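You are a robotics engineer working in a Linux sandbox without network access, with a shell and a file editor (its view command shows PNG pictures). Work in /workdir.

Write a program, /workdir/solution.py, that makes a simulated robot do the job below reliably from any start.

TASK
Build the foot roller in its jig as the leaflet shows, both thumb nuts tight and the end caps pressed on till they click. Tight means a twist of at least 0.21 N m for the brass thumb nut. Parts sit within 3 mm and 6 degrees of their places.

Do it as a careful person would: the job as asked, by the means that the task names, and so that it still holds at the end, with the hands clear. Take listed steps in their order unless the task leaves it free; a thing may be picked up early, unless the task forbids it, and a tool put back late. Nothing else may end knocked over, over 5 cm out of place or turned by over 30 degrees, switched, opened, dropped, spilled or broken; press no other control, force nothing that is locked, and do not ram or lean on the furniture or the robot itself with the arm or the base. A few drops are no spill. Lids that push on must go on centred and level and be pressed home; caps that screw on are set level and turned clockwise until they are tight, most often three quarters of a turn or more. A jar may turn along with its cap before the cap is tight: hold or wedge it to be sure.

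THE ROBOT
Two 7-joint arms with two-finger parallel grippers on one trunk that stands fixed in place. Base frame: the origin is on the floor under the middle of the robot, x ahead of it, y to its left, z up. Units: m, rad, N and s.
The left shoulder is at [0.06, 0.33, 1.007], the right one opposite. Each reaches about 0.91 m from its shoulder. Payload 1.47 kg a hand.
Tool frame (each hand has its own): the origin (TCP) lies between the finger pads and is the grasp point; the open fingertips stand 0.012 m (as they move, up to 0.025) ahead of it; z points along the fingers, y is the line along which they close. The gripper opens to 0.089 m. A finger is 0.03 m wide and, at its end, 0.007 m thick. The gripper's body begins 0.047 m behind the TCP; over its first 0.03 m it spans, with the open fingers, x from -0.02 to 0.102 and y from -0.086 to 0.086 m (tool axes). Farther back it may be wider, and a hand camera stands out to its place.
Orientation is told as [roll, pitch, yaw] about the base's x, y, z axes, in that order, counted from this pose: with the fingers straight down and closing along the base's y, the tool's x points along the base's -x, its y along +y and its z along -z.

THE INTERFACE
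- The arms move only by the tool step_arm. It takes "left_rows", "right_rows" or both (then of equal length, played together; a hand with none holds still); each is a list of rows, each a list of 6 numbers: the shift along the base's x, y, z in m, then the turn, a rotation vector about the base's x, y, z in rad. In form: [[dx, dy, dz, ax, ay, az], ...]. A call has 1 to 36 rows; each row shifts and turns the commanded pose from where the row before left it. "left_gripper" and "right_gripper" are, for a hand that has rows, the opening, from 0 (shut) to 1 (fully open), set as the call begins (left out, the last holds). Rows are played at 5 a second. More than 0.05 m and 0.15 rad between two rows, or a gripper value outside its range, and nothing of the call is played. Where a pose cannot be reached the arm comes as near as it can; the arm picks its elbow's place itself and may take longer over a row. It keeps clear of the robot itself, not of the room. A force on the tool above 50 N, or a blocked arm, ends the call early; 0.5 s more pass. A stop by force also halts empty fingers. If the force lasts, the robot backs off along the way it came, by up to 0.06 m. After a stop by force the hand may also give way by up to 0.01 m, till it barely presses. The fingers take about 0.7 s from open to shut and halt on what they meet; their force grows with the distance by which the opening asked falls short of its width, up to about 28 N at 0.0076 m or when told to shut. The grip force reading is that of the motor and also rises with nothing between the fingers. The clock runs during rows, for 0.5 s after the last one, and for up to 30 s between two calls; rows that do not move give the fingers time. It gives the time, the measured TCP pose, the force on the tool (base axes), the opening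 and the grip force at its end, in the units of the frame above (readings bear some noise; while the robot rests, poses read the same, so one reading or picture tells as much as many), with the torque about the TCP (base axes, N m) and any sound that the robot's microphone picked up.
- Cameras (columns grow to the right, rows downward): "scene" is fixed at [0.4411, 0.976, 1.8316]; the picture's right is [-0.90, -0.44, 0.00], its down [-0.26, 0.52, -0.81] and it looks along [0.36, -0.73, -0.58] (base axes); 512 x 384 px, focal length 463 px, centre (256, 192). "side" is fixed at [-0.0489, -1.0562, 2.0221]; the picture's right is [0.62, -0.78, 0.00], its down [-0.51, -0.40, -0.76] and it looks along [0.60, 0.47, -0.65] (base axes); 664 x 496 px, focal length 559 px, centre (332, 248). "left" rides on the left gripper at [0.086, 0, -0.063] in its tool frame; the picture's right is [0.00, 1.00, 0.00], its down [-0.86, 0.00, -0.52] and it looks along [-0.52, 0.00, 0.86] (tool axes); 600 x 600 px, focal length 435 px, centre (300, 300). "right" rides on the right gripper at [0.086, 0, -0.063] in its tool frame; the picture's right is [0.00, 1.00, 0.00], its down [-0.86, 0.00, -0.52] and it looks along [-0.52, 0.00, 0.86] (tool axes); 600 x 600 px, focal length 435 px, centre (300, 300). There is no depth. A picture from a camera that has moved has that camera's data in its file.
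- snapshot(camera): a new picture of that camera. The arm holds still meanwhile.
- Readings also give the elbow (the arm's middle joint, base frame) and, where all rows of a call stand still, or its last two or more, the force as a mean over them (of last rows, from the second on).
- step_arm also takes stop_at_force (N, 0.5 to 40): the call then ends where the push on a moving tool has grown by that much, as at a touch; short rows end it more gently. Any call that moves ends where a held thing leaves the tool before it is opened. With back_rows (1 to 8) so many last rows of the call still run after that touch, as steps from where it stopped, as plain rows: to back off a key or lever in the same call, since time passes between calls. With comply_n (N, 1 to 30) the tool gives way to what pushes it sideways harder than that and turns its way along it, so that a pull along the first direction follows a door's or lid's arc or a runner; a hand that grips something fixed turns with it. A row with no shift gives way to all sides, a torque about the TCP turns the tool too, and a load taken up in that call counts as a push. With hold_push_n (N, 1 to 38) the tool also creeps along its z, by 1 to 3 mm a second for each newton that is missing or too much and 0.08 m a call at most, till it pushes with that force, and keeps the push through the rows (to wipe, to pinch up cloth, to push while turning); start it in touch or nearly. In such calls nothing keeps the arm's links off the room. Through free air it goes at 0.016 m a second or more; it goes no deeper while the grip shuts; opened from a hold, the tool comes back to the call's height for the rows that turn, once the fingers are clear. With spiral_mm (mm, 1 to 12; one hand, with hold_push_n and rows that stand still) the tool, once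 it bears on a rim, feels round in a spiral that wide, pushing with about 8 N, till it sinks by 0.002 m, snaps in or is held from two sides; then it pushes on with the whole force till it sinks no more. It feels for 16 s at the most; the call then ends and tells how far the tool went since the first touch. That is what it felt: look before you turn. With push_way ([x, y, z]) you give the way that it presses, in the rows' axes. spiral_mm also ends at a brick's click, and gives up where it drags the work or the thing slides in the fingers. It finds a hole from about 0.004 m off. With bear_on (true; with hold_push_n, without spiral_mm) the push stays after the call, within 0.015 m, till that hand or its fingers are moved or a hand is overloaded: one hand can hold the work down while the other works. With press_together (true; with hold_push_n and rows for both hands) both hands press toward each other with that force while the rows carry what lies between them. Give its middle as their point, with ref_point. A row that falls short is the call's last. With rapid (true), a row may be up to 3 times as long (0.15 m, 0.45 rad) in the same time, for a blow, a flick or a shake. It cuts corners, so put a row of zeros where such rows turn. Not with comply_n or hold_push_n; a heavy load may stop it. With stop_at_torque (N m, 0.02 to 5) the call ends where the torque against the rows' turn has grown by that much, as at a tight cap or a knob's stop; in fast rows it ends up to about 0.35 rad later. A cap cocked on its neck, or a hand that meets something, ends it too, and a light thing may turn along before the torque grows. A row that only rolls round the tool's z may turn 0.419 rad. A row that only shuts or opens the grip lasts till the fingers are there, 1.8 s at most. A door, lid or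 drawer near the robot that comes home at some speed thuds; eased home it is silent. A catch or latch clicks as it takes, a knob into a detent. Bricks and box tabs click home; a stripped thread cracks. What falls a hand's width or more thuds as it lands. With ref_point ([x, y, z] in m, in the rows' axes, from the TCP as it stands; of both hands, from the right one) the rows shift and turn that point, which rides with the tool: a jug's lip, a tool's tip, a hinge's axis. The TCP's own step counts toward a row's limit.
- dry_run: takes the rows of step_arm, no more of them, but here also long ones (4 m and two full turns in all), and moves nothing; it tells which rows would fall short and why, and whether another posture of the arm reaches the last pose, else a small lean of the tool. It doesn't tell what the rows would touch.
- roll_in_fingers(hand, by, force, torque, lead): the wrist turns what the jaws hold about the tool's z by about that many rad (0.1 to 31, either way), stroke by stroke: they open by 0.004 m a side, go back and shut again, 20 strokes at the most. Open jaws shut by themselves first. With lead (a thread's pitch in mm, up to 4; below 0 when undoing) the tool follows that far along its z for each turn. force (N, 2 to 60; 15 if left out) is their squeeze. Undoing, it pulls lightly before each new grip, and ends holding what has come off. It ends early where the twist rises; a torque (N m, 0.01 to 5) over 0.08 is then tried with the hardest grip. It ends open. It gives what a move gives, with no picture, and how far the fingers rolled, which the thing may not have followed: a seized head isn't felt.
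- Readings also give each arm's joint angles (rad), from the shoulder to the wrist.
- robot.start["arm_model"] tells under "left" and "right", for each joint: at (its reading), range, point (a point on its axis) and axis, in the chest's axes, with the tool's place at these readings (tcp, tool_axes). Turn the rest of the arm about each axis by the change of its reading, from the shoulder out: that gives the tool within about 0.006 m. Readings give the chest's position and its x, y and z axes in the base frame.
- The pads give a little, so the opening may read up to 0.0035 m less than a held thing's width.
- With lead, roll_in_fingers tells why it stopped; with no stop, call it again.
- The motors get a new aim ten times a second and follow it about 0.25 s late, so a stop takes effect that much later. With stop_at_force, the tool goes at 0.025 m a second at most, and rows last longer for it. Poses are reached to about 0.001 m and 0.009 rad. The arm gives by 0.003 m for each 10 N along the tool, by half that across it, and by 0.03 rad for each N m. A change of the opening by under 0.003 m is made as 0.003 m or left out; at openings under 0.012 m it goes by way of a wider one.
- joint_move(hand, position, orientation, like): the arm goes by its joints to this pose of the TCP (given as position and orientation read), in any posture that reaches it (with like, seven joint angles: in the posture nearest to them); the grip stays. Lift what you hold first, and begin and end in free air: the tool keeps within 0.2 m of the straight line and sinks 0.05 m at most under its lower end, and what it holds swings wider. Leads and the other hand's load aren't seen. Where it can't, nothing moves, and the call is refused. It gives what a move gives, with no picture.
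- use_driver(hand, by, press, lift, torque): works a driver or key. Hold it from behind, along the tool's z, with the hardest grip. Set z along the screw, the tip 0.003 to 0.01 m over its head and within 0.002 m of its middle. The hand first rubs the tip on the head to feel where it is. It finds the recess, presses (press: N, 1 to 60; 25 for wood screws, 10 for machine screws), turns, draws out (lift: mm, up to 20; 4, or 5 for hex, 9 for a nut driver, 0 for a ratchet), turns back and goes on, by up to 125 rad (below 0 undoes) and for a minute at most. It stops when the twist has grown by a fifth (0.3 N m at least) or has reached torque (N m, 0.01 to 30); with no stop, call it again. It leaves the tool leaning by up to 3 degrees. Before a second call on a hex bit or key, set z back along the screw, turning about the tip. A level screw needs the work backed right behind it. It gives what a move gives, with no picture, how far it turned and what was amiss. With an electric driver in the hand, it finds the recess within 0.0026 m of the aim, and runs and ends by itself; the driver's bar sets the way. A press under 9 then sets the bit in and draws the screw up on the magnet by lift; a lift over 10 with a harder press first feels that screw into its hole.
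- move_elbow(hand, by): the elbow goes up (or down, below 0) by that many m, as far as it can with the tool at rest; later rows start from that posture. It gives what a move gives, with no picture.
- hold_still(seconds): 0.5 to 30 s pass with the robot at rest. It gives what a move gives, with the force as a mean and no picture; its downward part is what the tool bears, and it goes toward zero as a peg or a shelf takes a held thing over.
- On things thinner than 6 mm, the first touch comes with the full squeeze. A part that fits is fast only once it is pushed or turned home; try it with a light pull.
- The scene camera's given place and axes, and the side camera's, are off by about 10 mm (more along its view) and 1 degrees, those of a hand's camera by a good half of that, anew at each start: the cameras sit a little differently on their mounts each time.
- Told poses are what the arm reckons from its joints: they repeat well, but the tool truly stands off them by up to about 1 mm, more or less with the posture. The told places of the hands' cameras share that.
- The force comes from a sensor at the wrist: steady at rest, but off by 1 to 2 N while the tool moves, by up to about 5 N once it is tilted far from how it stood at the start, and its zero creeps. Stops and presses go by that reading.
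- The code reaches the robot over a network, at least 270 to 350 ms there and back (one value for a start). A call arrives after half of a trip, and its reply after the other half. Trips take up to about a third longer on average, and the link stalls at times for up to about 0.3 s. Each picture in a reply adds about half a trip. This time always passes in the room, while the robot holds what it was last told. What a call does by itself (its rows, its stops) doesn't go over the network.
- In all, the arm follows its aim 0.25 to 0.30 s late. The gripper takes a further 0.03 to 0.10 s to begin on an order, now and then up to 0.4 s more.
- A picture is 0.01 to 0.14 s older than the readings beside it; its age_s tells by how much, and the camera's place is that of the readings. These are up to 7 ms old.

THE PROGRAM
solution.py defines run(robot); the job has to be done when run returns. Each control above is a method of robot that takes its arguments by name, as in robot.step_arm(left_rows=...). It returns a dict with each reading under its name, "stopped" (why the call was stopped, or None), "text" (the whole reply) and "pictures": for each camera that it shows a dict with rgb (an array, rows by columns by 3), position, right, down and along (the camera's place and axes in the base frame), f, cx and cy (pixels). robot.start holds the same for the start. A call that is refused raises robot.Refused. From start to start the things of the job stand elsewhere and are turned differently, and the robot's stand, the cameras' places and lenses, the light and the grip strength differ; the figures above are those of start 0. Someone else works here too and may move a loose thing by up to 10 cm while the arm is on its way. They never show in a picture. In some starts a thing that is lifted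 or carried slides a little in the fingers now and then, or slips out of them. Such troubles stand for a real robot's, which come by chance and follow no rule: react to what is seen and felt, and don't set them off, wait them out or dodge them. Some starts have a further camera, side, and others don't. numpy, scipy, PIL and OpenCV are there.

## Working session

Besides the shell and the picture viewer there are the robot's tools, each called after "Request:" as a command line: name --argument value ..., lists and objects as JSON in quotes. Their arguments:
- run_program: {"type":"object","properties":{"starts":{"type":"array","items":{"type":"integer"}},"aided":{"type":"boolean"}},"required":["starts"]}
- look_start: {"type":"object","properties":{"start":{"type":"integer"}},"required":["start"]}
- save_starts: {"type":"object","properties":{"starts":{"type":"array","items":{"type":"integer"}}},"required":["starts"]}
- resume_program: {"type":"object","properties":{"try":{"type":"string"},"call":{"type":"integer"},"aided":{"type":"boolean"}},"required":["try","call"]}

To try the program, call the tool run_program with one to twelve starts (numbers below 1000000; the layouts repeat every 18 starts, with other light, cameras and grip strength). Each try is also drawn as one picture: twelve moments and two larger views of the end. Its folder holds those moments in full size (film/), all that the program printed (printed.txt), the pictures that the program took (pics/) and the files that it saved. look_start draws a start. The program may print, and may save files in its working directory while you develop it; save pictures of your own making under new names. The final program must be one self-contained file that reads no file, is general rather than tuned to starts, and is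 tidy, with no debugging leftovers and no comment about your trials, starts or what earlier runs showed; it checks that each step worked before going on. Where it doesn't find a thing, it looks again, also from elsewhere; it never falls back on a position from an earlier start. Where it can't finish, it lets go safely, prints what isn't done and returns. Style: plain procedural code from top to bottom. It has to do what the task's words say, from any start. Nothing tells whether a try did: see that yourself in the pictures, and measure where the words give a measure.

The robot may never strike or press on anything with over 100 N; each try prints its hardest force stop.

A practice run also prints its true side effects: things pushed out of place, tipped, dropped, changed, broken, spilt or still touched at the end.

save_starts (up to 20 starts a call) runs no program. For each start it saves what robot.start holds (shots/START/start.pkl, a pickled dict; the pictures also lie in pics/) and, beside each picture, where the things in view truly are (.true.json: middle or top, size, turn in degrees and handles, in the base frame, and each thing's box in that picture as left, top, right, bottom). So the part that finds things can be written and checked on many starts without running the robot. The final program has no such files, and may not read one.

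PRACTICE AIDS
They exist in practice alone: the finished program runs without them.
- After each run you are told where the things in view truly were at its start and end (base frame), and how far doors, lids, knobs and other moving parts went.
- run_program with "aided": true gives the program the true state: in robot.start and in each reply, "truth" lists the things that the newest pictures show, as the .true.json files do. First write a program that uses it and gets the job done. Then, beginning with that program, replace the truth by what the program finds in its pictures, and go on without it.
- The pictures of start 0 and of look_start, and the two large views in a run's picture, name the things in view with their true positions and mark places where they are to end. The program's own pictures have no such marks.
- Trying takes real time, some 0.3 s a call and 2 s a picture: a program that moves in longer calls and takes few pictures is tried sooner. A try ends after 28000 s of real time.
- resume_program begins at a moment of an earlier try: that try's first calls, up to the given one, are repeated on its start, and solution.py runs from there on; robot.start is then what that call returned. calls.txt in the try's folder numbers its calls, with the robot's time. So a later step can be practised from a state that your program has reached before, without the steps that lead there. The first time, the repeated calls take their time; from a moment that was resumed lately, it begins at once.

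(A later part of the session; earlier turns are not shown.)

```bash
cd /workdir && cat src/a_base.py src/e_fit.py
```

```text
"""Builds the foot roller: three layers of rollers, the side bar, two thumb nuts, two end caps.

Each part is found and measured with the hand cameras, picked up, measured again in the hand,
put in its place under force control and checked there. Units: m, rad, N; base frame unless noted.
"""
import cv2
import numpy as np
from scipy.ndimage import gaussian_filter1d, map_coordinates, maximum_filter1d
from scipy.optimize import least_squares
from scipy.spatial import cKDTree
from scipy.spatial.transform import Rotation

# ---------------------------------------------------------------- the robot and the kit

UP = np.array([0.0, 0.0, 1.0])
SIDE = {"left": 1, "right": -1}
TOOL_DOWN = np.diag([-1.0, 1.0, -1.0])
FULL_OPENING = 0.089
CAMERA_AT = np.array([0.086, 0.0, -0.063])
CAMERA_PITCH = 0.5435
CAMERA_AXES = np.array([[0, -np.cos(CAMERA_PITCH), -np.sin(CAMERA_PITCH)],
                        [1, 0, 0],
                        [0, -np.sin(CAMERA_PITCH), np.cos(CAMERA_PITCH)]])

TABLE_Z, TRAY_Z, PLATE_Z, BASE_Z, SHOULDER_Z, BAR_TOP_Z = 0.740, 0.749, 0.750, 0.768, 0.885, 0.901
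VIEW_Z, CLEAR_Z = 0.995, 0.965
ROD_OFFSETS = (0.069, 0.023, -0.023, -0.069)
TIP_Z = (0.9135, 0.911, 0.911, 0.9135)
TIP_RADII = (0.0021, 0.00195, 0.00195, 0.0021)
ROLLERS = ("ribbed", "studded", "jade")
LAYERS = (("ribbed", "studded", "studded", "ribbed"),
          ("studded", "jade", "jade", "studded"),
          ("ribbed", "studded", "studded", "ribbed"))
KIT = {"ribbed": 4, "studded": 6, "jade": 2, "bar": 1, "nut": 2, "cap": 2}
NAMES = {"ribbed": "ribbed roller", "studded": "studded roller", "jade": "jade roller",
         "bar": "side bar", "nut": "thumb nut", "cap": "end cap"}

# Half the width and half the height of each part, and the materials that it may look like.
SIZE = {"bar": (0.025, 0.008), "ribbed": (0.02, 0.019), "studded": (0.02, 0.019), "jade": (0.02, 0.019),
        "nut": (0.014, 0.0095), "cap": (0.009, 0.008)}
MADE_OF = {"bar": ["ribbed"], "ribbed": ["ribbed"], "studded": ["studded"], "jade": ["jade"],
           "nut": ["brass", "ribbed"], "cap": ["black", "studded"]}
HALF_WIDTH_SEEN = {"bar": (0.02, 0.033), "ribbed": (0.0165, 0.026), "studded": (0.015, 0.026), "jade": (0.015, 0.026),
                   "nut": (0.011, 0.0165), "cap": (0.006, 0.0125)}
# Outlines: (radius, height) of the round parts; (end, corner radius) of the bar.
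PROFILE = {"ribbed": [(0.018, -0.019), (0.0197, -0.0165), (0.0197, 0.0165), (0.018, 0.019)],
           "studded": [(0.0165, -0.019), (0.0185, -0.015), (0.0185, 0.015), (0.0165, 0.019)],
           "jade": [(0.0194 - 17 * z ** 2, z) for z in np.linspace(-0.019, 0.019, 9)],
           "nut": [(0.008, -0.0095), (0.0137, -0.002), (0.0137, 0.008), (0.0125, 0.0095)],
           "cap": [(0.0087, -0.008), (0.0087, 0.005), (0.007, 0.008)]}
HOLE = {"ribbed": (0.0055, 0.0165), "studded": (0.0055, 0.0165), "jade": (0.0055, 0.0165), "bar": (0.0035, 0.008)}
BAR_CORNERS = ((1, 0.012), (-1, 0.02))
LONGEST_STRETCH = 0.638
PICK_SPARE, PLACE_SPARE = 0.016, 0.008
RESTING_OFFSETS = ((-0.125, 0), (-0.165, 0), (-0.125, 0.06), (-0.125, -0.06), (-0.165, 0.06), (-0.165, -0.06))
# Height of a part's middle when it is let go on its rod.
RELEASE_Z = {"ribbed": 0.895, "studded": 0.895, "jade": 0.895, "bar": 0.893, "nut": 0.916, "cap": 0.910}
SEARCH_OFFSETS = [(0, 0, 0)] + [(radius * np.cos(angle), radius * np.sin(angle), 0)
                                for radius, first in ((0.0012, 0), (0.0022, 0.5)) for angle in np.arange(first, 6, np.pi / 3)]
SURVEY_Y = {"right": (-0.55, -0.35, -0.15), "left": (0.35, 0.15, -0.02)}
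SURVEY_SHIFTS = ((0, 0, 0), (-0.1, 0.04, 0.03), (0.06, -0.05, 0.0))
NUT_OPENING, STROKE, WANTED_TORQUE, LEAST_TORQUE = 0.036, 0.785, 0.28, 0.24
MAP_CORNER, MAP_SHAPE = np.array([0.25, -0.9]), (850, 1700)

state = {}


# ---------------------------------------------------------------- geometry

def turn(vector):
    return Rotation.from_rotvec(vector).as_matrix()


def pose(position, axes=np.eye(3)):
    result = np.eye(4)
    result[:3, :3], result[:3, 3] = axes, position
    return result


def shifted(frame, by):
    return pose(frame[:3, 3] + by, frame[:3, :3])


def at_height(frame, z):
    return shifted(frame, UP * (z - frame[2, 3]))


def apply(frame, points):
    return points @ frame[:3, :3].T + frame[:3, 3]


def rotation_between(start, end):
    return Rotation.from_matrix(end[:3, :3] @ start[:3, :3].T).as_rotvec()


def swung(frame, about, angle):
    """A pose turned about the upright through a point."""
    return pose(about) @ pose(np.zeros(3), turn(UP * angle)) @ pose(-about) @ frame


def unit(vectors):
    return vectors / np.linalg.norm(vectors, axis=-1, keepdims=True)


def lean(heading, tilt):
    """Tool axes with the fingers tilted from straight down toward a heading, camera on that side."""
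    return Rotation.from_euler("ZYZ", [heading, -tilt, np.pi]).as_matrix() @ TOOL_DOWN


def ring(radius, z, count=36):
    angles = np.linspace(0, 2 * np.pi, count, endpoint=False)
    return np.c_[radius * np.cos(angles), radius * np.sin(angles), np.full(count, z)]


def robust_step(gaps, values, tolerance):
    """Improves values (each expected within about 1 of zero) so that the gaps close; outliers count little."""
    now = gaps(values) / tolerance
    slopes = np.stack([(gaps(values + 0.01 * axis) / tolerance - now) / 0.01 for axis in np.eye(len(values))], 1)
    step = np.zeros(len(values))
    for _ in range(6):
        weighted = slopes.T / (1 + (now + slopes @ step) ** 2)
        step = -np.linalg.solve(weighted @ slopes + 0.1 * np.eye(len(values)), weighted @ now + 0.1 * values)
    return values + step


def fingertip_z(opening):
    """How far the fingertips stand ahead of the TCP; the fingers swing on 55 mm links."""
    return np.sqrt(0.055 ** 2 - (opening / 2 - 0.009) ** 2) - 0.0299



# ---------------------------------------------------------------- measuring a part

def outer_points(kind):
    """Points whose hull is the part's outline; z is a round part's axis, +x the bar's squarer end."""
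    if kind != "bar":
        return np.vstack([ring(radius, z) for radius, z in PROFILE[kind]])
    return np.vstack([ring(radius, z) + [end * (0.1075 - radius), side * (0.025 - radius), 0]
                      for end, radius in BAR_CORNERS for side in (1, -1) for z in (-0.006, 0.006)])


def in_sight(view, pixels):
    return map_coordinates(view["material"], pixels.T[::-1], order=0, cval=-1) >= 0


def outline_points(kind, frame, view):
    """Evenly spread points of the part (its own frame) on its outline in the view, with outward normals."""
    points = outer_points(kind)
    pixels = project(view["camera"], view["focal"], apply(frame, points))
    order = cv2.convexHull(pixels.astype(np.float32), returnPoints=False).ravel()
    points, steps = points[np.r_[order, order[0]]], np.diff(pixels[np.r_[order, order[0]]], axis=0)
    travelled = np.r_[0, np.cumsum(np.linalg.norm(steps, axis=1))]
    wanted = np.linspace(0, travelled[-1], 160 if kind == "bar" else 72, endpoint=False)
    spread = np.stack([np.interp(wanted, travelled, column) for column in points.T], 1)
    return spread, unit(steps[np.searchsorted(travelled, wanted, "right") - 1])[:, ::-1] * [1, -1]


def hole_points(kind, frame, view):
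    """Points round the holes that face the camera, with outward normals."""
    facing = unit(view["camera"][:3, 3] - frame[:3, 3]) @ frame[:3, 2]
    if kind not in HOLE or abs(facing) < 0.6:
        return np.zeros((0, 3)), np.zeros((0, 2))
    rim = ring(*HOLE[kind]) * [1, 1, np.sign(facing)]
    rings = np.array([rim + [x, 0, 0] for x in (ROD_OFFSETS if kind == "bar" else [0])])
    pixels = project(view["camera"], view["focal"], apply(frame, rings))
    return rings.reshape(-1, 3), unit(pixels - pixels.mean(1, keepdims=True)).reshape(-1, 2)


def find_edges(kind, frame, view, outside, reach):
    """The part's visible outline and hole points, their normals, the edges near them, and which were found."""
    results = []
    scale = view["focal"] / np.linalg.norm(view["camera"][:3, 3] - frame[:3, 3])
    for features, image, least in ((outline_points, outside, 0.05), (hole_points, view["light"], 0.02)):
        points, normals = features(kind, frame, view)
        pixels = project(view["camera"], view["focal"], apply(frame, points))
        offsets, rise = steps_along(image, pixels, normals, max(3, round(reach * scale)))
        contrast = sample(view["contrast"], pixels[:, None] + offsets[:, None] * normals[:, None])
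        offsets, _ = peaks(offsets, rise * contrast * (1 - 0.5 * (offsets / offsets[-1]) ** 2))
        edges = pixels + offsets[:, None] * normals
        found = (rise.max(1) > least) & in_sight(view, edges + 3 * normals)
        visible = in_sight(view, pixels + 3 * normals)
        results.append([column[visible] for column in (points, normals / scale, edges, found)])
    return [np.concatenate(columns) for columns in zip(*results)]


def measure(kind, guess, views, spread, axes=np.eye(3), reach=0.009):
    """Fits a part's pose to views; spread says how far the guess may be off (3 shifts, 3 turns, in these axes).

    Returns the pose and the share of its visible outline that lies on edges.
    """
    blur = 1.0 if kind == "nut" else 2.5
    outsides = [cv2.GaussianBlur(1.0 - made_of(view["material"], *MADE_OF[kind]), (0, 0), blur) for view in views]

    def moved(change):
        shift, rotation = (change * spread).reshape(2, 3) @ axes.T
        return pose(guess[:3, 3] + shift, turn(rotation) @ guess[:3, :3])

    def gaps(change):
        frame = moved(change)
        return np.concatenate([((project(view["camera"], view["focal"], apply(frame, points)) - edges) * normals).sum(1)[found]
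                               for view, (points, normals, edges, found) in zip(views, seen)])

    change = np.zeros(6)
    for within in (reach, reach, reach / 2, 0.003, 0.003, 0.0025):
        seen = [find_edges(kind, moved(change), view, outside, within) for view, outside in zip(views, outsides)]
        change = robust_step(gaps, change, within / 3)
    change = robust_step(gaps, change, 0.0003)
    visible = sum(len(points) for points, _, _, _ in seen)
    return moved(change), np.exp(-(gaps(change) / 0.0015) ** 2).sum() / max(visible, 30 * len(views))


def measure_rods(view, rods, within):
    """Fits the frame to the shiny tips of these rods and notes its pose. Returns whether they were seen."""
    guess, spread = state["jig"], np.array([0.003, 0.003, 0.0004, 0.005])
    tips = np.array([[[ROD_OFFSETS[rod], 0, TIP_Z[rod]]] for rod in rods])
    rims = np.array([ring(TIP_RADII[rod], 0, 24) for rod in rods])

    def moved(change):
        return pose(guess[:3, 3] * [1, 1, 0] + change[:3] * spread[:3], turn(UP * change[3] * spread[3]) @ guess[:3, :3])

    def pixels_at(change, size, shifts=0):
        return project(view["camera"], view["focal"], apply(moved(change), tips + size * rims) + shifts)

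    shifts = np.mgrid[-within:within:0.0005, -within:within:0.0005, 0:1].reshape(3, -1, 1, 1).transpose(1, 2, 3, 0)
    starts = [np.array([0, 0, 0, yaw]) for yaw in ([0] if len(rods) == 1 else np.arange(-6, 6.1, 1.5))]
    shine = np.array([np.percentile(sample(view["light"], pixels_at(start, 0.6, shifts))
                                    - sample(view["light"], pixels_at(start, 1.4, shifts)), 25, axis=-1) for start in starts])
    total = np.sqrt(np.maximum(shine, 0)).sum(2)
    start, shift = np.unravel_index(total.argmax(), total.shape)
    bright = shine[start, shift] > 0.04
    if bright.sum() < (len(rods) + 1) // 2:
        return False
    tips, rims = tips[bright], rims[bright]
    change = starts[start] + np.r_[shifts[shift, 0, 0] / spread[:3], 0]
    for reach in (2, 1.5):
        pixels = pixels_at(change, 1).reshape(-1, 2)
        normals = unit(pixels_at(change, 1.2).reshape(-1, 2) - pixels)
        offsets, rise = steps_along(view["light"], pixels, normals, reach)
        edges = pixels + peaks(offsets, -rise)[0][:, None] * normals
        change = robust_step(lambda trial: ((pixels_at(trial, 1).reshape(-1, 2) - edges) * normals).sum(1), change, 2.0)
    state["jig"] = moved(change)
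    return True
```

```bash
cd /workdir && cat src/h_job.py
```

```text
# ---------------------------------------------------------------- looking round

def survey_pictures(hand, shift):
    set_opening(hand, FULL_OPENING)
    pictures = []
    for y in SURVEY_Y[hand]:
        travel(hand, pose(np.add([0.57, y, 1.08], shift), lean(0, CAMERA_PITCH)))
        pictures.append(take_picture(hand))
    return pictures


def first_survey():
    """Calibrates both hand cameras, finds the jig and its rods, and maps what lies on the table."""
    views = []
    for shift in SURVEY_SHIFTS:
        qualities = []
        for hand in SURVEY_Y:
            pictures = survey_pictures(hand, shift)
            mount, table, quality = calibrate(pictures)
            if quality > state[hand]["quality"]:
                state[hand].update(mount=mount, lookup=material_lookup(table), quality=quality)
            views += [(hand, picture) for picture in pictures]
            qualities.append(state[hand]["quality"])
        jigs = [jig for hand, picture in views if (jig := find_jig(make_view(hand, picture, FULL_OPENING))) is not None]
        if jigs and min(qualities) > 0.5 and find_rods(jigs[-1]):
            break
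    else:
        raise RuntimeError("the jig was not found")
    views = [make_view(hand, picture, FULL_OPENING) for hand, picture in views]
    for view in views:
        extend_maps(view)
    for view in views:
        update_loose_parts(view)


def find_rods(rough_jig):
    """Measures the bare frame from close by. Returns whether its rods were seen."""
    hand = "right"
    for back in (0.09, 0.12):
        state["jig"] = rough_jig
        travel(hand, pose(rough_jig[:3, 3] + [-back, 0, VIEW_Z], lean(0, CAMERA_PITCH)))
        if measure_rods(look(hand), range(4), 0.015):
            return True
    return False


def search(kind, wanted):
    """Looks over the table from more places till that many loose parts of a kind are known."""
    for shift in SURVEY_SHIFTS:
        for hand in SURVEY_Y:
            if len(loose_parts(kind)) < wanted:
                for picture in survey_pictures(hand, shift):
                    update_loose_parts(make_view(hand, picture, FULL_OPENING))
    return len(loose_parts(kind)) >= wanted


def loose_parts(kind, near=np.eye(4)):
    """The poses of the loose parts of a kind, the nearest to a place first."""
    return sorted((frame for other, frame in state["loose"] if other == kind),
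                  key=lambda frame: np.linalg.norm(frame[:2, 3] - near[:2, 3]))


def forget(frame):
    state["loose"] = [entry for entry in state["loose"] if entry[1] is not frame]


def level_spread(kind):
    """How a part that rests on something may differ from a guess."""
    return np.array([0.003, 0.003, 1e-5, 1e-5, 1e-5, 0.03 if kind == "bar" else 1e-5])


def fit_loose_part(kind, rough, views):
    """The pose of a part that may stand, lean or lie, and how well it fits the views."""
    radius, half_height = SIZE[kind]
    place = np.r_[rough[:2, 3], TRAY_Z + half_height - 0.003]
    if kind == "bar":
        postures = [turn(UP * angle) @ rough[:3, :3] for angle in (0, np.pi)]
        spread = np.array([0.004, 0.004, 0.004, 0.03, 0.02, 0.05])
    else:
        postures = [np.eye(3)] + [turn(UP * k * np.pi / 6) @ turn([0, np.pi / 2, 0]) for k in range(6 if kind in ROLLERS else 12)]
        spread = np.array([0.004, 0.004, 0.004, 0.15, 0.15, 0.15])
    fits = [measure(kind, pose(place, axes), views, spread) for axes in postures]
    frame, score = max(fits, key=lambda fit: fit[1] + 0.06 * abs(fit[0][2, 2]))
    axis = frame[:3, 2]
    if axis[2] > np.cos(0.06 if kind == "bar" else 0.14):
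        flat_axis, height = UP, half_height
    elif abs(axis[2]) < 0.14:
        flat_axis, height = unit(axis * [1, 1, 0]), radius
    else:
        return frame, score
    z = min(TABLE_Z + height, TRAY_Z + height, key=lambda level: abs(level - frame[2, 3]))
    flat = pose(np.r_[frame[:2, 3], z if abs(z - frame[2, 3]) < 0.0045 else frame[2, 3]],
                Rotation.align_vectors([flat_axis], [axis])[0].as_matrix() @ frame[:3, :3])
    return measure(kind, flat, views, level_spread(kind), reach=0.004)[0], score


def examine(kind, rough, goal):
    """Looks at a loose part from two sides. Returns its pose, or None."""
    plan = plan_move(kind, rough, goal)
    hand = plan[0] if plan else "left" if rough[1, 3] > 0 else "right"
    heading = bearing(hand, rough[:3, 3])
    views = []
    for aside in (0.1, -0.1):
        place = np.r_[rough[:2, 3], VIEW_Z] + turn(UP * heading) @ [-0.09, aside, 0]
        travel(hand, pose(np.maximum(place, [0.4, -1, 0]), lean(heading, CAMERA_PITCH)))
        views.append(look(hand))
        update_loose_parts(views[-1])
    nearest = loose_parts(kind, rough)[:1]
    if not nearest or np.linalg.norm(nearest[0][:2, 3] - rough[:2, 3]) > 0.04:
        return None
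    frame, score = fit_loose_part(kind, nearest[0], views)
    if score < 0.4:
        return None
    forget(nearest[0])
    state["loose"].append((kind, frame))
    return frame


def is_in_place(hand, kind, rod, z):
    """Looks from the front whether a part's top shows at its seat, and nothing like it higher up."""
    radius, half_height = SIZE[kind]
    frame = seat(kind, rod, z)
    angles = np.radians([-70, -60, -50, -40, 40, 50, 60, 70])
    top = frame[:3, 3] + np.c_[np.cos(angles), np.sin(angles), 0 * angles] * 0.65 * radius + UP * half_height
    for back in (0.17, 0.21):
        travel(hand, pose(np.r_[frame[:2, 3], VIEW_Z] - [back, 0, 0], lean(0, 0.8)))
        view = look(hand)
        like_it = made_of(view["material"], *MADE_OF[kind]).astype(float)
        at_seat, higher = (sample(like_it, project(view["camera"], view["focal"], top + UP * lift)).mean() for lift in (0, 0.035))
        if at_seat > 0.5 and higher < 0.4:
            return True
    return False


# ---------------------------------------------------------------- picking and placing

def pick_up(hand, kind, frame, held):
    """Grips a loose part. Returns its measured pose in the tool frame, or None with an empty hand."""
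    opening = 2 * SIZE[kind][0] + PICK_SPARE
    target = best_pose(hand, kind, frame, held, height_maps(frame), PICK_SPARE)
    set_opening(hand, opening)
    if not travel(hand, shifted(target, 0.05 * UP)):
        return None
    seen, score = measure(kind, frame, [look(hand)], level_spread(kind))
    if score < 0.4 or np.linalg.norm(seen[:3, 3] - frame[:3, 3]) > 0.006:
        return None
    target = seen @ np.linalg.inv(frame) @ target
    glide(hand, shifted(target, 0.048 * UP))
    lower(hand, target[2, 3], 0.004, 5)
    if not is_at(hand, target, 0.003):
        return None
    set_opening(hand, 0)
    if holds(hand, kind):
        view = look(hand)
        guess = tool(hand) @ held
        guess[2, 3] = seen[2, 3]
        gripped, score = measure(kind, guess, [view], level_spread(kind), reach=0.006)
        if score > 0.3:
            forget(frame)
            return np.linalg.inv(tool(hand)) @ gripped
    set_opening(hand, opening)
    return None


def lay_down(hand, kind, held, frame):
    """Sets the held part down gently at a free place and lets go."""
    target = best_pose(hand, kind, frame, held, height_maps(), PLACE_SPARE)
    if target is None:
        target = min(alike(kind, frame) @ np.linalg.inv(held), key=lambda option: (strain(hand, option), option[2, 2]))
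    carry(hand, kind, held, shifted(target, 0.02 * UP))
    if holds(hand, kind):
        lower(hand, target[2, 3] - 0.012, 0.002, 3)
        set_opening(hand, 2 * SIZE[kind][0] + PLACE_SPARE)
        state["loose"].append((kind, tool(hand) @ held))


def inspect(hand, kind, held, target):
    """Measures the rods and the held part from beside the place where it goes. Returns its pose in the hand."""
    ahead = unit(np.cross(UP, target[:3, 1]))
    if kind == "bar":
        beside = raised(target, max(TIP_Z) + 0.05)
        camera = beside @ pose(CAMERA_AT, CAMERA_AXES)
        aim = camera[:3, 3] + camera[:3, 2] * (max(TIP_Z) - camera[2, 3]) / camera[2, 2]
        beside = shifted(beside, ahead * ((state["jig"][:3, 3] - aim) @ ahead - 0.02) - [0.065, 0, 0])
    else:
        beside = shifted(raised(target, max(TIP_Z) + 0.03), -0.08 * ahead)
    if not carry(hand, kind, held, beside):
        return None
    view = look(hand)
    if view["camera"][2, 2] < -0.6:
        measure_rods(view, bare_rods(), 0.004)
    expected, axes = tool(hand) @ held, tool(hand)[:3, :3]
    _, score_if_still = measure(kind, expected, [view], np.full(6, 1e-6), axes, 0.0025)
    slid, score = measure(kind, expected, [view], np.array([0.003, 1e-5, 0.003, 1e-5, 0.05, 1e-5]), axes)
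    return np.linalg.inv(tool(hand)) @ slid if score > max(score_if_still + 0.15, 0.45) else held


def bare_rods():
    covered = [rod for kind, rod, _ in state["built"] if kind in ("nut", "cap")]
    return [rod for rod in range(4) if rod not in covered]


def feel_down(hand, kind, target, offsets):
    """Lowers the held part along its rod, trying again a little aside where it catches. Returns success."""
    over_tip = target[2, 3] + max(TIP_Z) + 0.004 - (RELEASE_Z[kind] - SIZE[kind][1])
    deepest = target[2, 3] - (0.003 if kind in ROLLERS else 0.008)
    glide(hand, at_height(target, aim(hand)[2, 3]), at_height(target, over_tip))
    for offset in offsets:
        if any(offset):
            free = aim(hand)[2, 3] + 0.003
            glide(hand, at_height(aim(hand), free), at_height(shifted(target, offset), free))
        if not holds(hand, kind):
            return False
        lower(hand, deepest, 0.002 if kind in ROLLERS else 0.0015, 7 if kind == "bar" else 4)
        if tool(hand)[2, 3] < target[2, 3] + 0.0025:
            return holds(hand, kind)
    glide(hand, at_height(aim(hand), over_tip + 0.01))
    return False


def put_on(hand, kind, held, rod, z):
    """Puts the held part on its rod and lets go. Returns whether it did."""
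    heights = height_maps()
    target = best_pose(hand, kind, seat(kind, rod, RELEASE_Z[kind]), held, heights, PLACE_SPARE)
    for offsets in (SEARCH_OFFSETS[:7], SEARCH_OFFSETS):
        held = None if target is None else inspect(hand, kind, held, target)
        if held is None:
            return False
        target = best_pose(hand, kind, seat(kind, rod, RELEASE_Z[kind]), held, heights, PLACE_SPARE, target)
        if target is not None and feel_down(hand, kind, target, offsets):
            break
    else:
        return False
    if kind in ROLLERS:
        deeper = np.array(line(aim(hand), shifted(target, UP * (z - RELEASE_Z[kind])), 0.002))
        free = np.cumprod(np.isfinite(crowding(kind, deeper, heights, PLACE_SPARE))).sum()
        if free > 2:
            lower(hand, deeper[free - 2, 2, 3], 0.004, 4)
    set_opening(hand, 2 * SIZE[kind][0] + PLACE_SPARE)
    return True


def bring(kind, rod, z, attempt):
    """One go at getting a part of a kind onto a rod. Returns the hand that put it there, or None."""
    goal = seat(kind, rod, RELEASE_Z[kind])
    if not search(kind, 1):
        raise RuntimeError(f"no loose {NAMES[kind]} is found")
    choices = loose_parts(kind, goal)
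    frame = examine(kind, choices[attempt // 2 % len(choices)], goal)
    plan = None if frame is None else plan_move(kind, frame, goal)
    if plan is None:
        return None
    hand, held, resting_place = plan
    held = pick_up(hand, kind, frame, held)
    if held is None:
        return None
    if resting_place is None and put_on(hand, kind, held, rod, z):
        return hand
    if holds(hand, kind):
        lay_down(hand, kind, held, frame if resting_place is None else resting_place)
    search(kind, still_needed(kind))
    return None


# ---------------------------------------------------------------- nuts and caps

def working_pose(hand, point, contact, swing):
    """The easiest leaning pose with a point of the hand (tool frame) at a place, free to swing about it."""
    options = [pose(point, lean(bearing(hand, point) + aside, tilt)) @ pose(-np.array(contact))
               for tilt in (0.55, 0.66, 0.8) for aside in (0, 0.2, -0.2)]
    costs = [max(strain(hand, swung(option, point, angle)) for angle in (-swing, swing)) + 20 * (1 + option[2, 2]) for option in options]
    if not np.isfinite(min(costs)):
        raise RuntimeError("a rod is out of reach")
    return options[np.argmin(costs)]


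def swing_to(hand, middle, axis, angle, **options):
    """Swings the hand about a nut to an angle from the middle of its stroke. Returns whether it was stopped."""
    start = rotation_between(middle, aim(hand))[2]
    angles = np.linspace(start, angle, int(abs(angle - start) / 0.145) + 2)[1:]
    return follow(hand, [swung(middle, axis, between) for between in angles], **options)


def torque_about(hand, axis):
    return (read(hand, "wrist_torque") + np.cross(tool(hand)[:3, 3] - axis, read(hand, "force")))[2]


def final_twist(hand, axis):
    """Turns the nut on in small steps. Returns the greatest torque that it bore."""
    unloaded = []
    for _ in range(8):
        follow(hand, [aim(hand)])
        unloaded.append(torque_about(hand, axis))
    set_opening(hand, 0)
    torques, greatest = [0, 0], 0
    while len(torques) < 45 and greatest < WANTED_TORQUE:
        follow(hand, [swung(aim(hand), axis, -0.025)])
        torques.append(torque_about(hand, axis) - np.mean(unloaded))
        greatest = max(greatest, np.mean(torques[-3:]))
    set_opening(hand, NUT_OPENING)
    return greatest


def tighten(hand, rod):
    """Turns a nut clockwise, stroke by stroke, till it is tight. Returns False if it is not on its rod."""
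    axis = seat("nut", rod, BAR_TOP_Z + 0.002)[:3, 3]
    middle = working_pose(hand, axis, [-0.0147, 0, fingertip_z(2 * SIZE["nut"][0])], STROKE)
    start = swung(middle, axis, STROKE)
    travel(hand, shifted(start, 0.03 * UP))
    lower(hand, start[2, 3], 0.003, 5)
    if not is_at(hand, start, 0.003):
        return False
    turned = 0
    for _ in range(40):
        set_opening(hand, 0)
        if not holds(hand, "nut"):
            set_opening(hand, NUT_OPENING)
            return False
        resists = swing_to(hand, middle, axis, -STROKE, stop_at_torque=0.15)
        turned += STROKE - rotation_between(middle, tool(hand))[2]
        set_opening(hand, NUT_OPENING)
        swing_to(hand, middle, axis, STROKE)
        if resists:
            if final_twist(hand, axis) > LEAST_TORQUE:
                break
            swing_to(hand, middle, axis, STROKE)
    else:
        raise RuntimeError("a thumb nut does not get tight")
    if turned < 25:
        raise RuntimeError("a thumb nut jams before it reaches the bar")
    return True


def press_cap(hand, rod):
    """Presses a cap straight down with the shut fingertips till it clicks. Returns False if it is not on its rod."""
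    top = seat("cap", rod, RELEASE_Z["cap"] + SIZE["cap"][1])[:3, 3]
    target = working_pose(hand, top, [-0.0135, 0, fingertip_z(0)], 0)
    go_upright(hand, raised(aim(hand), CLEAR_Z))
    set_opening(hand, 0)
    for _ in range(3):
        if not travel(hand, shifted(target, 0.01 * UP)):
            raise RuntimeError("an end cap is out of reach")
        unloaded, force = read(hand, "force"), np.zeros(3)
        lower(hand, target[2, 3] - 0.01, 0.0015, 3)
        if abs(tool(hand)[2, 3] - target[2, 3]) > 0.0045:
            return False
        for _ in range(35):
            if state["clicks"] or force[2] > 41:
                break
            follow(hand, [shifted(aim(hand), np.r_[0.0001 * force[:2], -0.0018])])
            force = read(hand, "force") - unloaded
        glide(hand, at_height(aim(hand), target[2, 3]), shifted(target, 0.01 * UP))
        if state["clicks"]:
            return True
    raise RuntimeError("an end cap does not click")


# ---------------------------------------------------------------- the job

def still_needed(kind):
    return KIT[kind] - sum(other == kind for other, _, _ in state["built"])


def build_in(kind, rod, z):
    """Gets a part onto its rod, fixes it there if it is a nut or a cap, and makes sure of it."""
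    for hand in SIDE:
        state[hand]["failed"] = []
    for attempt in range(10):
        state["clicks"] = 0
        hand = bring(kind, rod, z, attempt)
        if hand is None:
            continue
        if kind == "nut":
            is_done = tighten(hand, rod)
        elif kind == "cap":
            is_done = press_cap(hand, rod)
        else:
            is_done = is_in_place(hand, kind, rod, z)
        if is_done:
            state["built"].append((kind, rod, z))
            return
        if not search(kind, still_needed(kind)):
            raise RuntimeError(f"the {NAMES[kind]} does not sit in its place")
    raise RuntimeError(f"the {NAMES[kind]} cannot be put on")


def build():
    first_survey()
    for level, layer in enumerate(LAYERS):
        for rod, kind in enumerate(layer):
            build_in(kind, rod, BASE_Z + (2 * level + 1) * SIZE[kind][1])
        state["to do"].pop(0)
    for kind, rod in (("bar", 0), ("nut", 0), ("nut", 3), ("cap", 1), ("cap", 2)):
        build_in(kind, rod, RELEASE_Z[kind])
        state["to do"].pop(0)


def run(robot):
    state.clear()
    state.update({"robot": robot, "reading": dict(robot.start), "clicks": 0, "loose": [], "built": []})
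    state.update({name: np.zeros(MAP_SHAPE, np.uint8) for name in ("table", "tray", "leaflet")})
    state.update({hand: {"offset": np.zeros(3), "failed": [], "quality": -1} for hand in SIDE})
    for hand in SIDE:
        state[hand]["aim"] = tool(hand)
    state["to do"] = ["first layer of rollers", "second layer of rollers", "third layer of rollers", "side bar",
                      "left thumb nut", "right thumb nut", "left end cap", "right end cap"]
    try:
        build()
        print("The foot roller is built.")
    except (RuntimeError, robot.Refused) as trouble:
        print(f"Stopped because {trouble}. Not done: {', '.join(state['to do'])}.")
    for hand in SIDE:
        park(hand)
```

```bash
cd /workdir && cat src/f_plan.py src/g_arm.py
```

```text
# ---------------------------------------------------------------- choosing grips

def shoulder(hand):
    return np.array(state["reading"]["chest position"]) + [0.06, 0.33 * SIDE[hand], 0]


def bearing(hand, places):
    """The heading from the shoulder to a place."""
    apart = places - shoulder(hand)
    return np.arctan2(apart[..., 1], apart[..., 0])


def wrist_spin(hand, tools):
    """How far the camera's side of the hand is turned from facing away from the shoulder."""
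    spin = np.arctan2(tools[..., 0, 1], -tools[..., 1, 1]) - bearing(hand, tools[..., :3, 3])
    return (spin + np.pi) % (2 * np.pi) - np.pi


def stretch(hand, tools):
    """Distance from shoulder to wrist joint; that joint sits 0.247 m behind the TCP and 0.076 m aside."""
    apart = shoulder(hand) - tools[..., :3, 3] + 0.247 * tools[..., :3, 2]
    along = (apart * tools[..., :3, 2]).sum(-1)
    return np.hypot(along, np.sqrt((apart ** 2).sum(-1) - along ** 2) - 0.076)


def strain(hand, tools):
    """How awkward poses are for an arm; infinite where it cannot take them or lift out of them."""
    reach = np.maximum(stretch(hand, tools), stretch(hand, pose(0.05 * UP) @ tools))
    spin, down = wrist_spin(hand, tools), -tools[..., 2, 2]
    wrist = tools[..., :3, 3] - 0.247 * tools[..., :3, 2]
    possible = ((reach < LONGEST_STRETCH) & (np.abs(spin) < 2.6) & (wrist[..., 0] > 0.25)
                & (wrist[..., 2] - 0.076 * np.sqrt(np.maximum(1 - down ** 2, 0)) > 0.855))
    for failed in state[hand]["failed"]:
        possible &= ((np.linalg.norm(tools[..., :2, 3] - failed[:2, 3], axis=-1) > 0.1)
                     | (np.linalg.norm(tools[..., :3, :3] - failed[:3, :3], axis=(-2, -1)) > 0.45))
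    return np.where(possible, (np.maximum(reach - 0.58, 0) / 0.04) ** 2 + 0.4 * spin ** 2, np.inf)


def height_maps(without=None):
    """How high things stand on the table, widened by a narrow and by a generous margin."""
    heights = np.where(state["tray"], TRAY_Z, TABLE_Z).astype(np.float32)
    loose = [apply(frame, outer_points(kind)) for kind, frame in state["loose"] if frame is not without]
    for points in sorted(jig_solids() + loose, key=lambda points: points[:, 2].max()):
        fill(heights, points, points[:, 2].max())
    heights = np.maximum(heights, TABLE_Z + np.minimum(0.006 * cv2.distanceTransform(state["leaflet"], cv2.DIST_L2, 5), 0.35))
    return cv2.dilate(heights, disc(4)), cv2.dilate(heights, disc(10))


def hand_points(kind, spare):
    """Points all through the room that the hand takes up as it opens by spare round a part."""
    (low, high), (wide_low, wide_high) = hand_boxes(2 * SIZE[kind][0]), hand_boxes(2 * SIZE[kind][0] + spare)
    half = np.vstack([np.stack(np.meshgrid(*[np.linspace(a, b, int((b - a) / 0.012) + 2) for a, b in zip(*box)]), -1).reshape(-1, 3)
                      for box in zip(np.minimum(low, wide_low), np.maximum(high, wide_high))])
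    return np.vstack([half, half * [1, -1, 1]])


def headroom(points, tools, heights):
    """For each pose of the hand, how far these points of it stay above the things on the table."""
    placed = points @ tools[:, :3, :3].transpose(0, 2, 1) + tools[:, None, :3, 3]
    return (placed[..., 2] - heights[cell(placed)]).min(1)


def crowding(kind, tools, heights, spare):
    """A cost for each pose of a hand that opens by spare round a part; infinite where it meets something."""
    touches, is_close = (headroom(hand_points(kind, spare), tools, grid) < 0.0012 for grid in heights)
    return np.where(touches, np.inf, 1.5 * is_close)


def grip(kind, axes, bite, gap, along=0.0):
    """A part's pose in the tool frame when gripped with these tool axes.

    Its axis crosses the pads at bite behind the fingertips, and the fingers end at gap above its foot.
    """
    width = 2 * SIZE[kind][0]
    place = [along, 0, 0] - axes[:, 2] * (fingertip_z(width) - bite)
    pad = corners(*hand_boxes(width))[0]
    place[2] = gap - SIZE[kind][1] - (np.vstack([pad, pad * [1, -1, 1]]) @ axes[2]).min()
    return np.linalg.inv(pose(place, axes))


def grips(kind):
    """All the grips for a kind of part, and a cost for each."""
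    if kind == "bar":
        choices = [(grip(kind, turn([roll, 0, 0]) @ lean(heading, tilt), 0.012, 0.0025, along),
                    3 * (tilt - 0.4) ** 2 + 15 * abs(along) + 40 * abs(roll))
                   for heading in (0, np.pi) for tilt in (-0.3, 0, 0.2, 0.4, 0.6, 0.8)
                   for along in (0, 0.046, -0.046) for roll in (0, 0.2, -0.2)]
    else:
        gap, least_bite = (0.01, 0.006) if kind in ROLLERS else (0.0025, 0.002)
        choices = [(grip(kind, lean(0, tilt), bite, gap), 5 * (abs(tilt) - 0.55) ** 2 + 2 * (tilt < 0) + 2 * (bite == least_bite))
                   for tilt in (0.4, 0.55, 0.7, 0.85, 1.0, 1.12, 1.22, -0.65, -0.85, -1.05)
                   for bite in (min(0.015 / abs(np.tan(tilt)), 0.02), least_bite)]
    return np.array([held for held, _ in choices]), np.array([cost for _, cost in choices])


def alike(kind, frame):
    """The poses in which a part looks and works the same as in this one."""
    if kind == "bar":
        return frame[None]
    x, y, z = frame[:3, 2]
    level = pose(frame[:3, 3], turn(UP * np.arctan2(y, x)) @ turn([0, np.arctan2(np.hypot(x, y), z), 0]))
    return np.array([level @ pose(np.zeros(3), turn(UP * spin) @ turn([flip, 0, 0]))
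                     for flip in ((0, np.pi) if kind in ROLLERS else (0,)) for spin in np.arange(24) * np.pi / 12])


def hand_poses(hand, kind, frame, helds, heights, spare):
    """For each grip, the poses of the hand with the part at frame, and their costs."""
    tools = alike(kind, frame)[None] @ np.linalg.inv(helds)[:, None]
    costs = strain(hand, tools)
    for row_tools, row_costs in zip(tools, costs):
        possible = np.isfinite(row_costs)
        row_costs[possible] += crowding(kind, row_tools[possible], heights, spare)
    return tools, costs


def best_pose(hand, kind, frame, held, heights, spare, near=None):
    """The best pose of the hand with the part at frame, turned little from near if given; None without one."""
    (tools,), (costs,) = hand_poses(hand, kind, frame, held[None], heights, spare)
    if near is not None:
        costs += 20 * np.linalg.norm(tools[:, :3, :3] - near[:3, :3], axis=(1, 2))
    return tools[costs.argmin()] if np.isfinite(costs.min()) else None


def resting_places(kind, heights):
    """Poses in which a part can be laid down on the free table in front of the jig."""
    headings = [turn(UP * angle) for angle in np.arange(6 if kind in ROLLERS else 12) * np.pi / 6]
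    if kind == "bar":
        postures = [(axes, SIZE[kind][1]) for axes in headings]
    else:
        postures = [(np.eye(3), SIZE[kind][1])] + [(axes @ turn([0, np.pi / 2, 0]), SIZE[kind][0]) for axes in headings]
    places = []
    for axes, height in postures:
        frames = [pose(np.r_[state["jig"][:2, 3] + offset, TABLE_Z + height], axes) for offset in RESTING_OFFSETS]
        outlines = [cell(apply(frame, outer_points(kind))) for frame in frames]
        places += [frame for frame, at in zip(frames, outlines)
                   if state["table"][at].all() and heights[1][at].max() < TABLE_Z + 0.001][:2]
    return places


def plan_move(kind, frame, goal):
    """The hand and grip to take a part with, and where to lay it down if it takes two grips to the goal."""
    helds, ease = grips(kind)
    heights = height_maps(frame)

    def costs_at(place, spare):
        return np.array([hand_poses(hand, kind, place, helds, heights, spare)[1].min(1) for hand in SIDE])

    start, end = costs_at(frame, PICK_SPARE) + ease, costs_at(goal, PLACE_SPARE)
    end[:, np.abs(helds[:, 1, 2]) > 0.1] = np.inf
    options = [(start + end, None)]
    if (start + end).min() > 8:
        for place in resting_places(kind, heights):
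            between = costs_at(place, PICK_SPARE)
            options.append((start + between + (between + ease + end).min() + 4, place))
    costs, place = min(options, key=lambda option: option[0].min())
    hand, choice = np.unravel_index(costs.argmin(), costs.shape)
    return (list(SIDE)[hand], helds[choice], place) if np.isfinite(costs.min()) else None


# ---------------------------------------------------------------- moving the arms

def read(hand, name):
    return np.array(state["reading"][f"{hand}_{name}"])


def tool(hand):
    """The hand's measured pose, in agreement with the told place of its camera."""
    axes = Rotation.from_euler("xyz", read(hand, "orientation")).as_matrix() @ TOOL_DOWN
    return pose(read(hand, "position") + state[hand]["offset"], axes)


def aim(hand):
    """The hand's commanded pose."""
    return state[hand]["aim"]


def note(hand, reply, target):
    """Keeps the readings of a move and where the hand is aimed now. Returns whether the move ended early."""
    state["reading"].update(reply)
    state["clicks"] += "heard: snap" in reply["text"]
    state[hand]["aim"] = tool(hand) if reply["stopped"] or "out of reach" in reply["text"] else target
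    return bool(reply["stopped"])


def take_picture(hand):
    picture = state["robot"].snapshot(camera=hand)["pictures"][hand]
    correction = picture["position"] - apply(tool(hand), CAMERA_AT)
    state[hand].update(offset=state[hand]["offset"] + correction, aim=shifted(aim(hand), correction))
    return picture


def look(hand):
    return make_view(hand, take_picture(hand), read(hand, "width"))


def rows_along(path):
    return [[*(end[:3, 3] - start[:3, 3]).tolist(), *rotation_between(start, end).tolist()] for start, end in zip(path, path[1:])]


def follow(hand, path, **options):
    """Moves through poses that lie close together. Returns whether it was stopped."""
    for first in range(0, len(path), 36):
        part = path[first:first + 36]
        if note(hand, state["robot"].step_arm(**{f"{hand}_rows": rows_along([aim(hand)] + part)}, **options), part[-1]):
            return True
    return False


def line(start, end, stride=0.025):
    """Poses that lead from one to another in even steps."""
    shift, rotation = end[:3, 3] - start[:3, 3], rotation_between(start, end)
    count = int(max(np.linalg.norm(shift) / stride, np.linalg.norm(rotation) / 0.12)) + 1
    return [pose(start[:3, 3] + share * shift, turn(share * rotation) @ start[:3, :3]) for share in np.arange(1, count + 1) / count]


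def lines(start, stations, stride=0.025):
    return [frame for one, other in zip([start] + stations, stations) for frame in line(one, other, stride)]


def glide(hand, *stations):
    """Moves in straight lines through some poses and comes to rest."""
    follow(hand, lines(aim(hand), [*stations, stations[-1]]))


def lower(hand, z, stride, force):
    """Goes straight down to a height or till it meets something."""
    start = aim(hand)
    if follow(hand, line(start, at_height(start, z), stride), stop_at_force=force):
        state[hand]["aim"] = at_height(start, tool(hand)[2, 3])


def set_opening(hand, width):
    follow(hand, [aim(hand)], **{f"{hand}_gripper": width / FULL_OPENING})


def holds(hand, kind):
    return abs(read(hand, "width") - 2 * SIZE[kind][0]) < 0.004


def is_at(hand, target, within=0.005):
    return (np.linalg.norm(tool(hand)[:3, 3] - target[:3, 3]) < within
            and np.linalg.norm(rotation_between(tool(hand), target)) < 10 * within)


def raised(frame, z):
    """A pose of the hand, lifted if need be so that its lowest point is at that height."""
    half = corners(*hand_boxes(0.04)).reshape(-1, 3)
    return shifted(frame, UP * max(z - apply(frame, np.vstack([half, half * [1, -1, 1]]))[:, 2].min(), 0))


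def within_reach(hand, frame):
    """A pose, drawn toward the shoulder if it is too far out."""
    inward = unit((shoulder(hand) - frame[:3, 3]) * [1, 1, 0])
    for _ in range(100):
        if stretch(hand, frame) <= LONGEST_STRETCH:
            break
        frame = shifted(frame, 0.003 * inward)
    return frame


def go_upright(hand, target):
    """Moves up or down, as straight as the reach allows."""
    if not is_at(hand, target):
        follow(hand, [within_reach(hand, frame) for frame in line(aim(hand), target) + [target]])


def fly(hand, target):
    """Takes a hand over all that is on the table to a pose. Returns whether it got there."""
    go_upright(hand, raised(aim(hand), CLEAR_Z))
    above, side = within_reach(hand, raised(target, CLEAR_Z)), SIDE[hand]
    posture = [float(-side * bearing(hand, above[:3, 3])), 0.3, 0, 1.3, 0, 0.8, float(side * wrist_spin(hand, above))]
    try:
        note(hand, state["robot"].joint_move(
            hand=hand, position=(above[:3, 3] - state[hand]["offset"]).tolist(),
            orientation=Rotation.from_matrix(above[:3, :3] @ TOOL_DOWN).as_euler("xyz").tolist(), like=posture), above)
    except state["robot"].Refused:
        glide(hand, above)
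    if is_at(hand, above):
        go_upright(hand, target)
    arrived = is_at(hand, within_reach(hand, target))
    if not arrived:
        state[hand]["failed"].append(target)
    return arrived


def park(hand):
    """Takes a hand out to its side, unless it is there and clear of the table."""
    x, y, z = tool(hand)[:3, 3]
    if x > 0.46 or SIDE[hand] * y < 0.48 or z < 1.05:
        fly(hand, pose([0.42, 0.56 * SIDE[hand], 1.1], lean(0, CAMERA_PITCH)))


def travel(hand, target):
    """Like fly, with the other hand out of the way."""
    park("left" if hand == "right" else "right")
    return fly(hand, target)


def carry(hand, kind, held, target):
    """Takes the held part to a pose, unhurried and no higher than the things on the way demand. Returns success."""
    start = aim(hand)
    route = np.array([start] + line(start, at_height(target, start[2, 3]), 0.02))
    points = np.vstack([hand_points(kind, 0), apply(held, outer_points(kind))])
    levels = maximum_filter1d(start[2, 3] + 0.012 - headroom(points, route, height_maps()[1]), 3)
    levels[-1] = max(levels[-1], target[2, 3])
    levels = np.minimum(np.maximum.accumulate(levels), np.maximum.accumulate(levels[::-1])[::-1])
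    stations = [within_reach(hand, frame) for frame in [*map(at_height, route, levels), target, target]]
    if (route[:, 2, 2].max() < -0.6 and len(stations) <= 36
            and "every row is in reach" in state["robot"].dry_run(**{f"{hand}_rows": rows_along([start] + stations)})["text"]):
        follow(hand, lines(start, stations))
    return holds(hand, kind) and (is_at(hand, stations[-1]) or travel(hand, target)) and holds(hand, kind)
```

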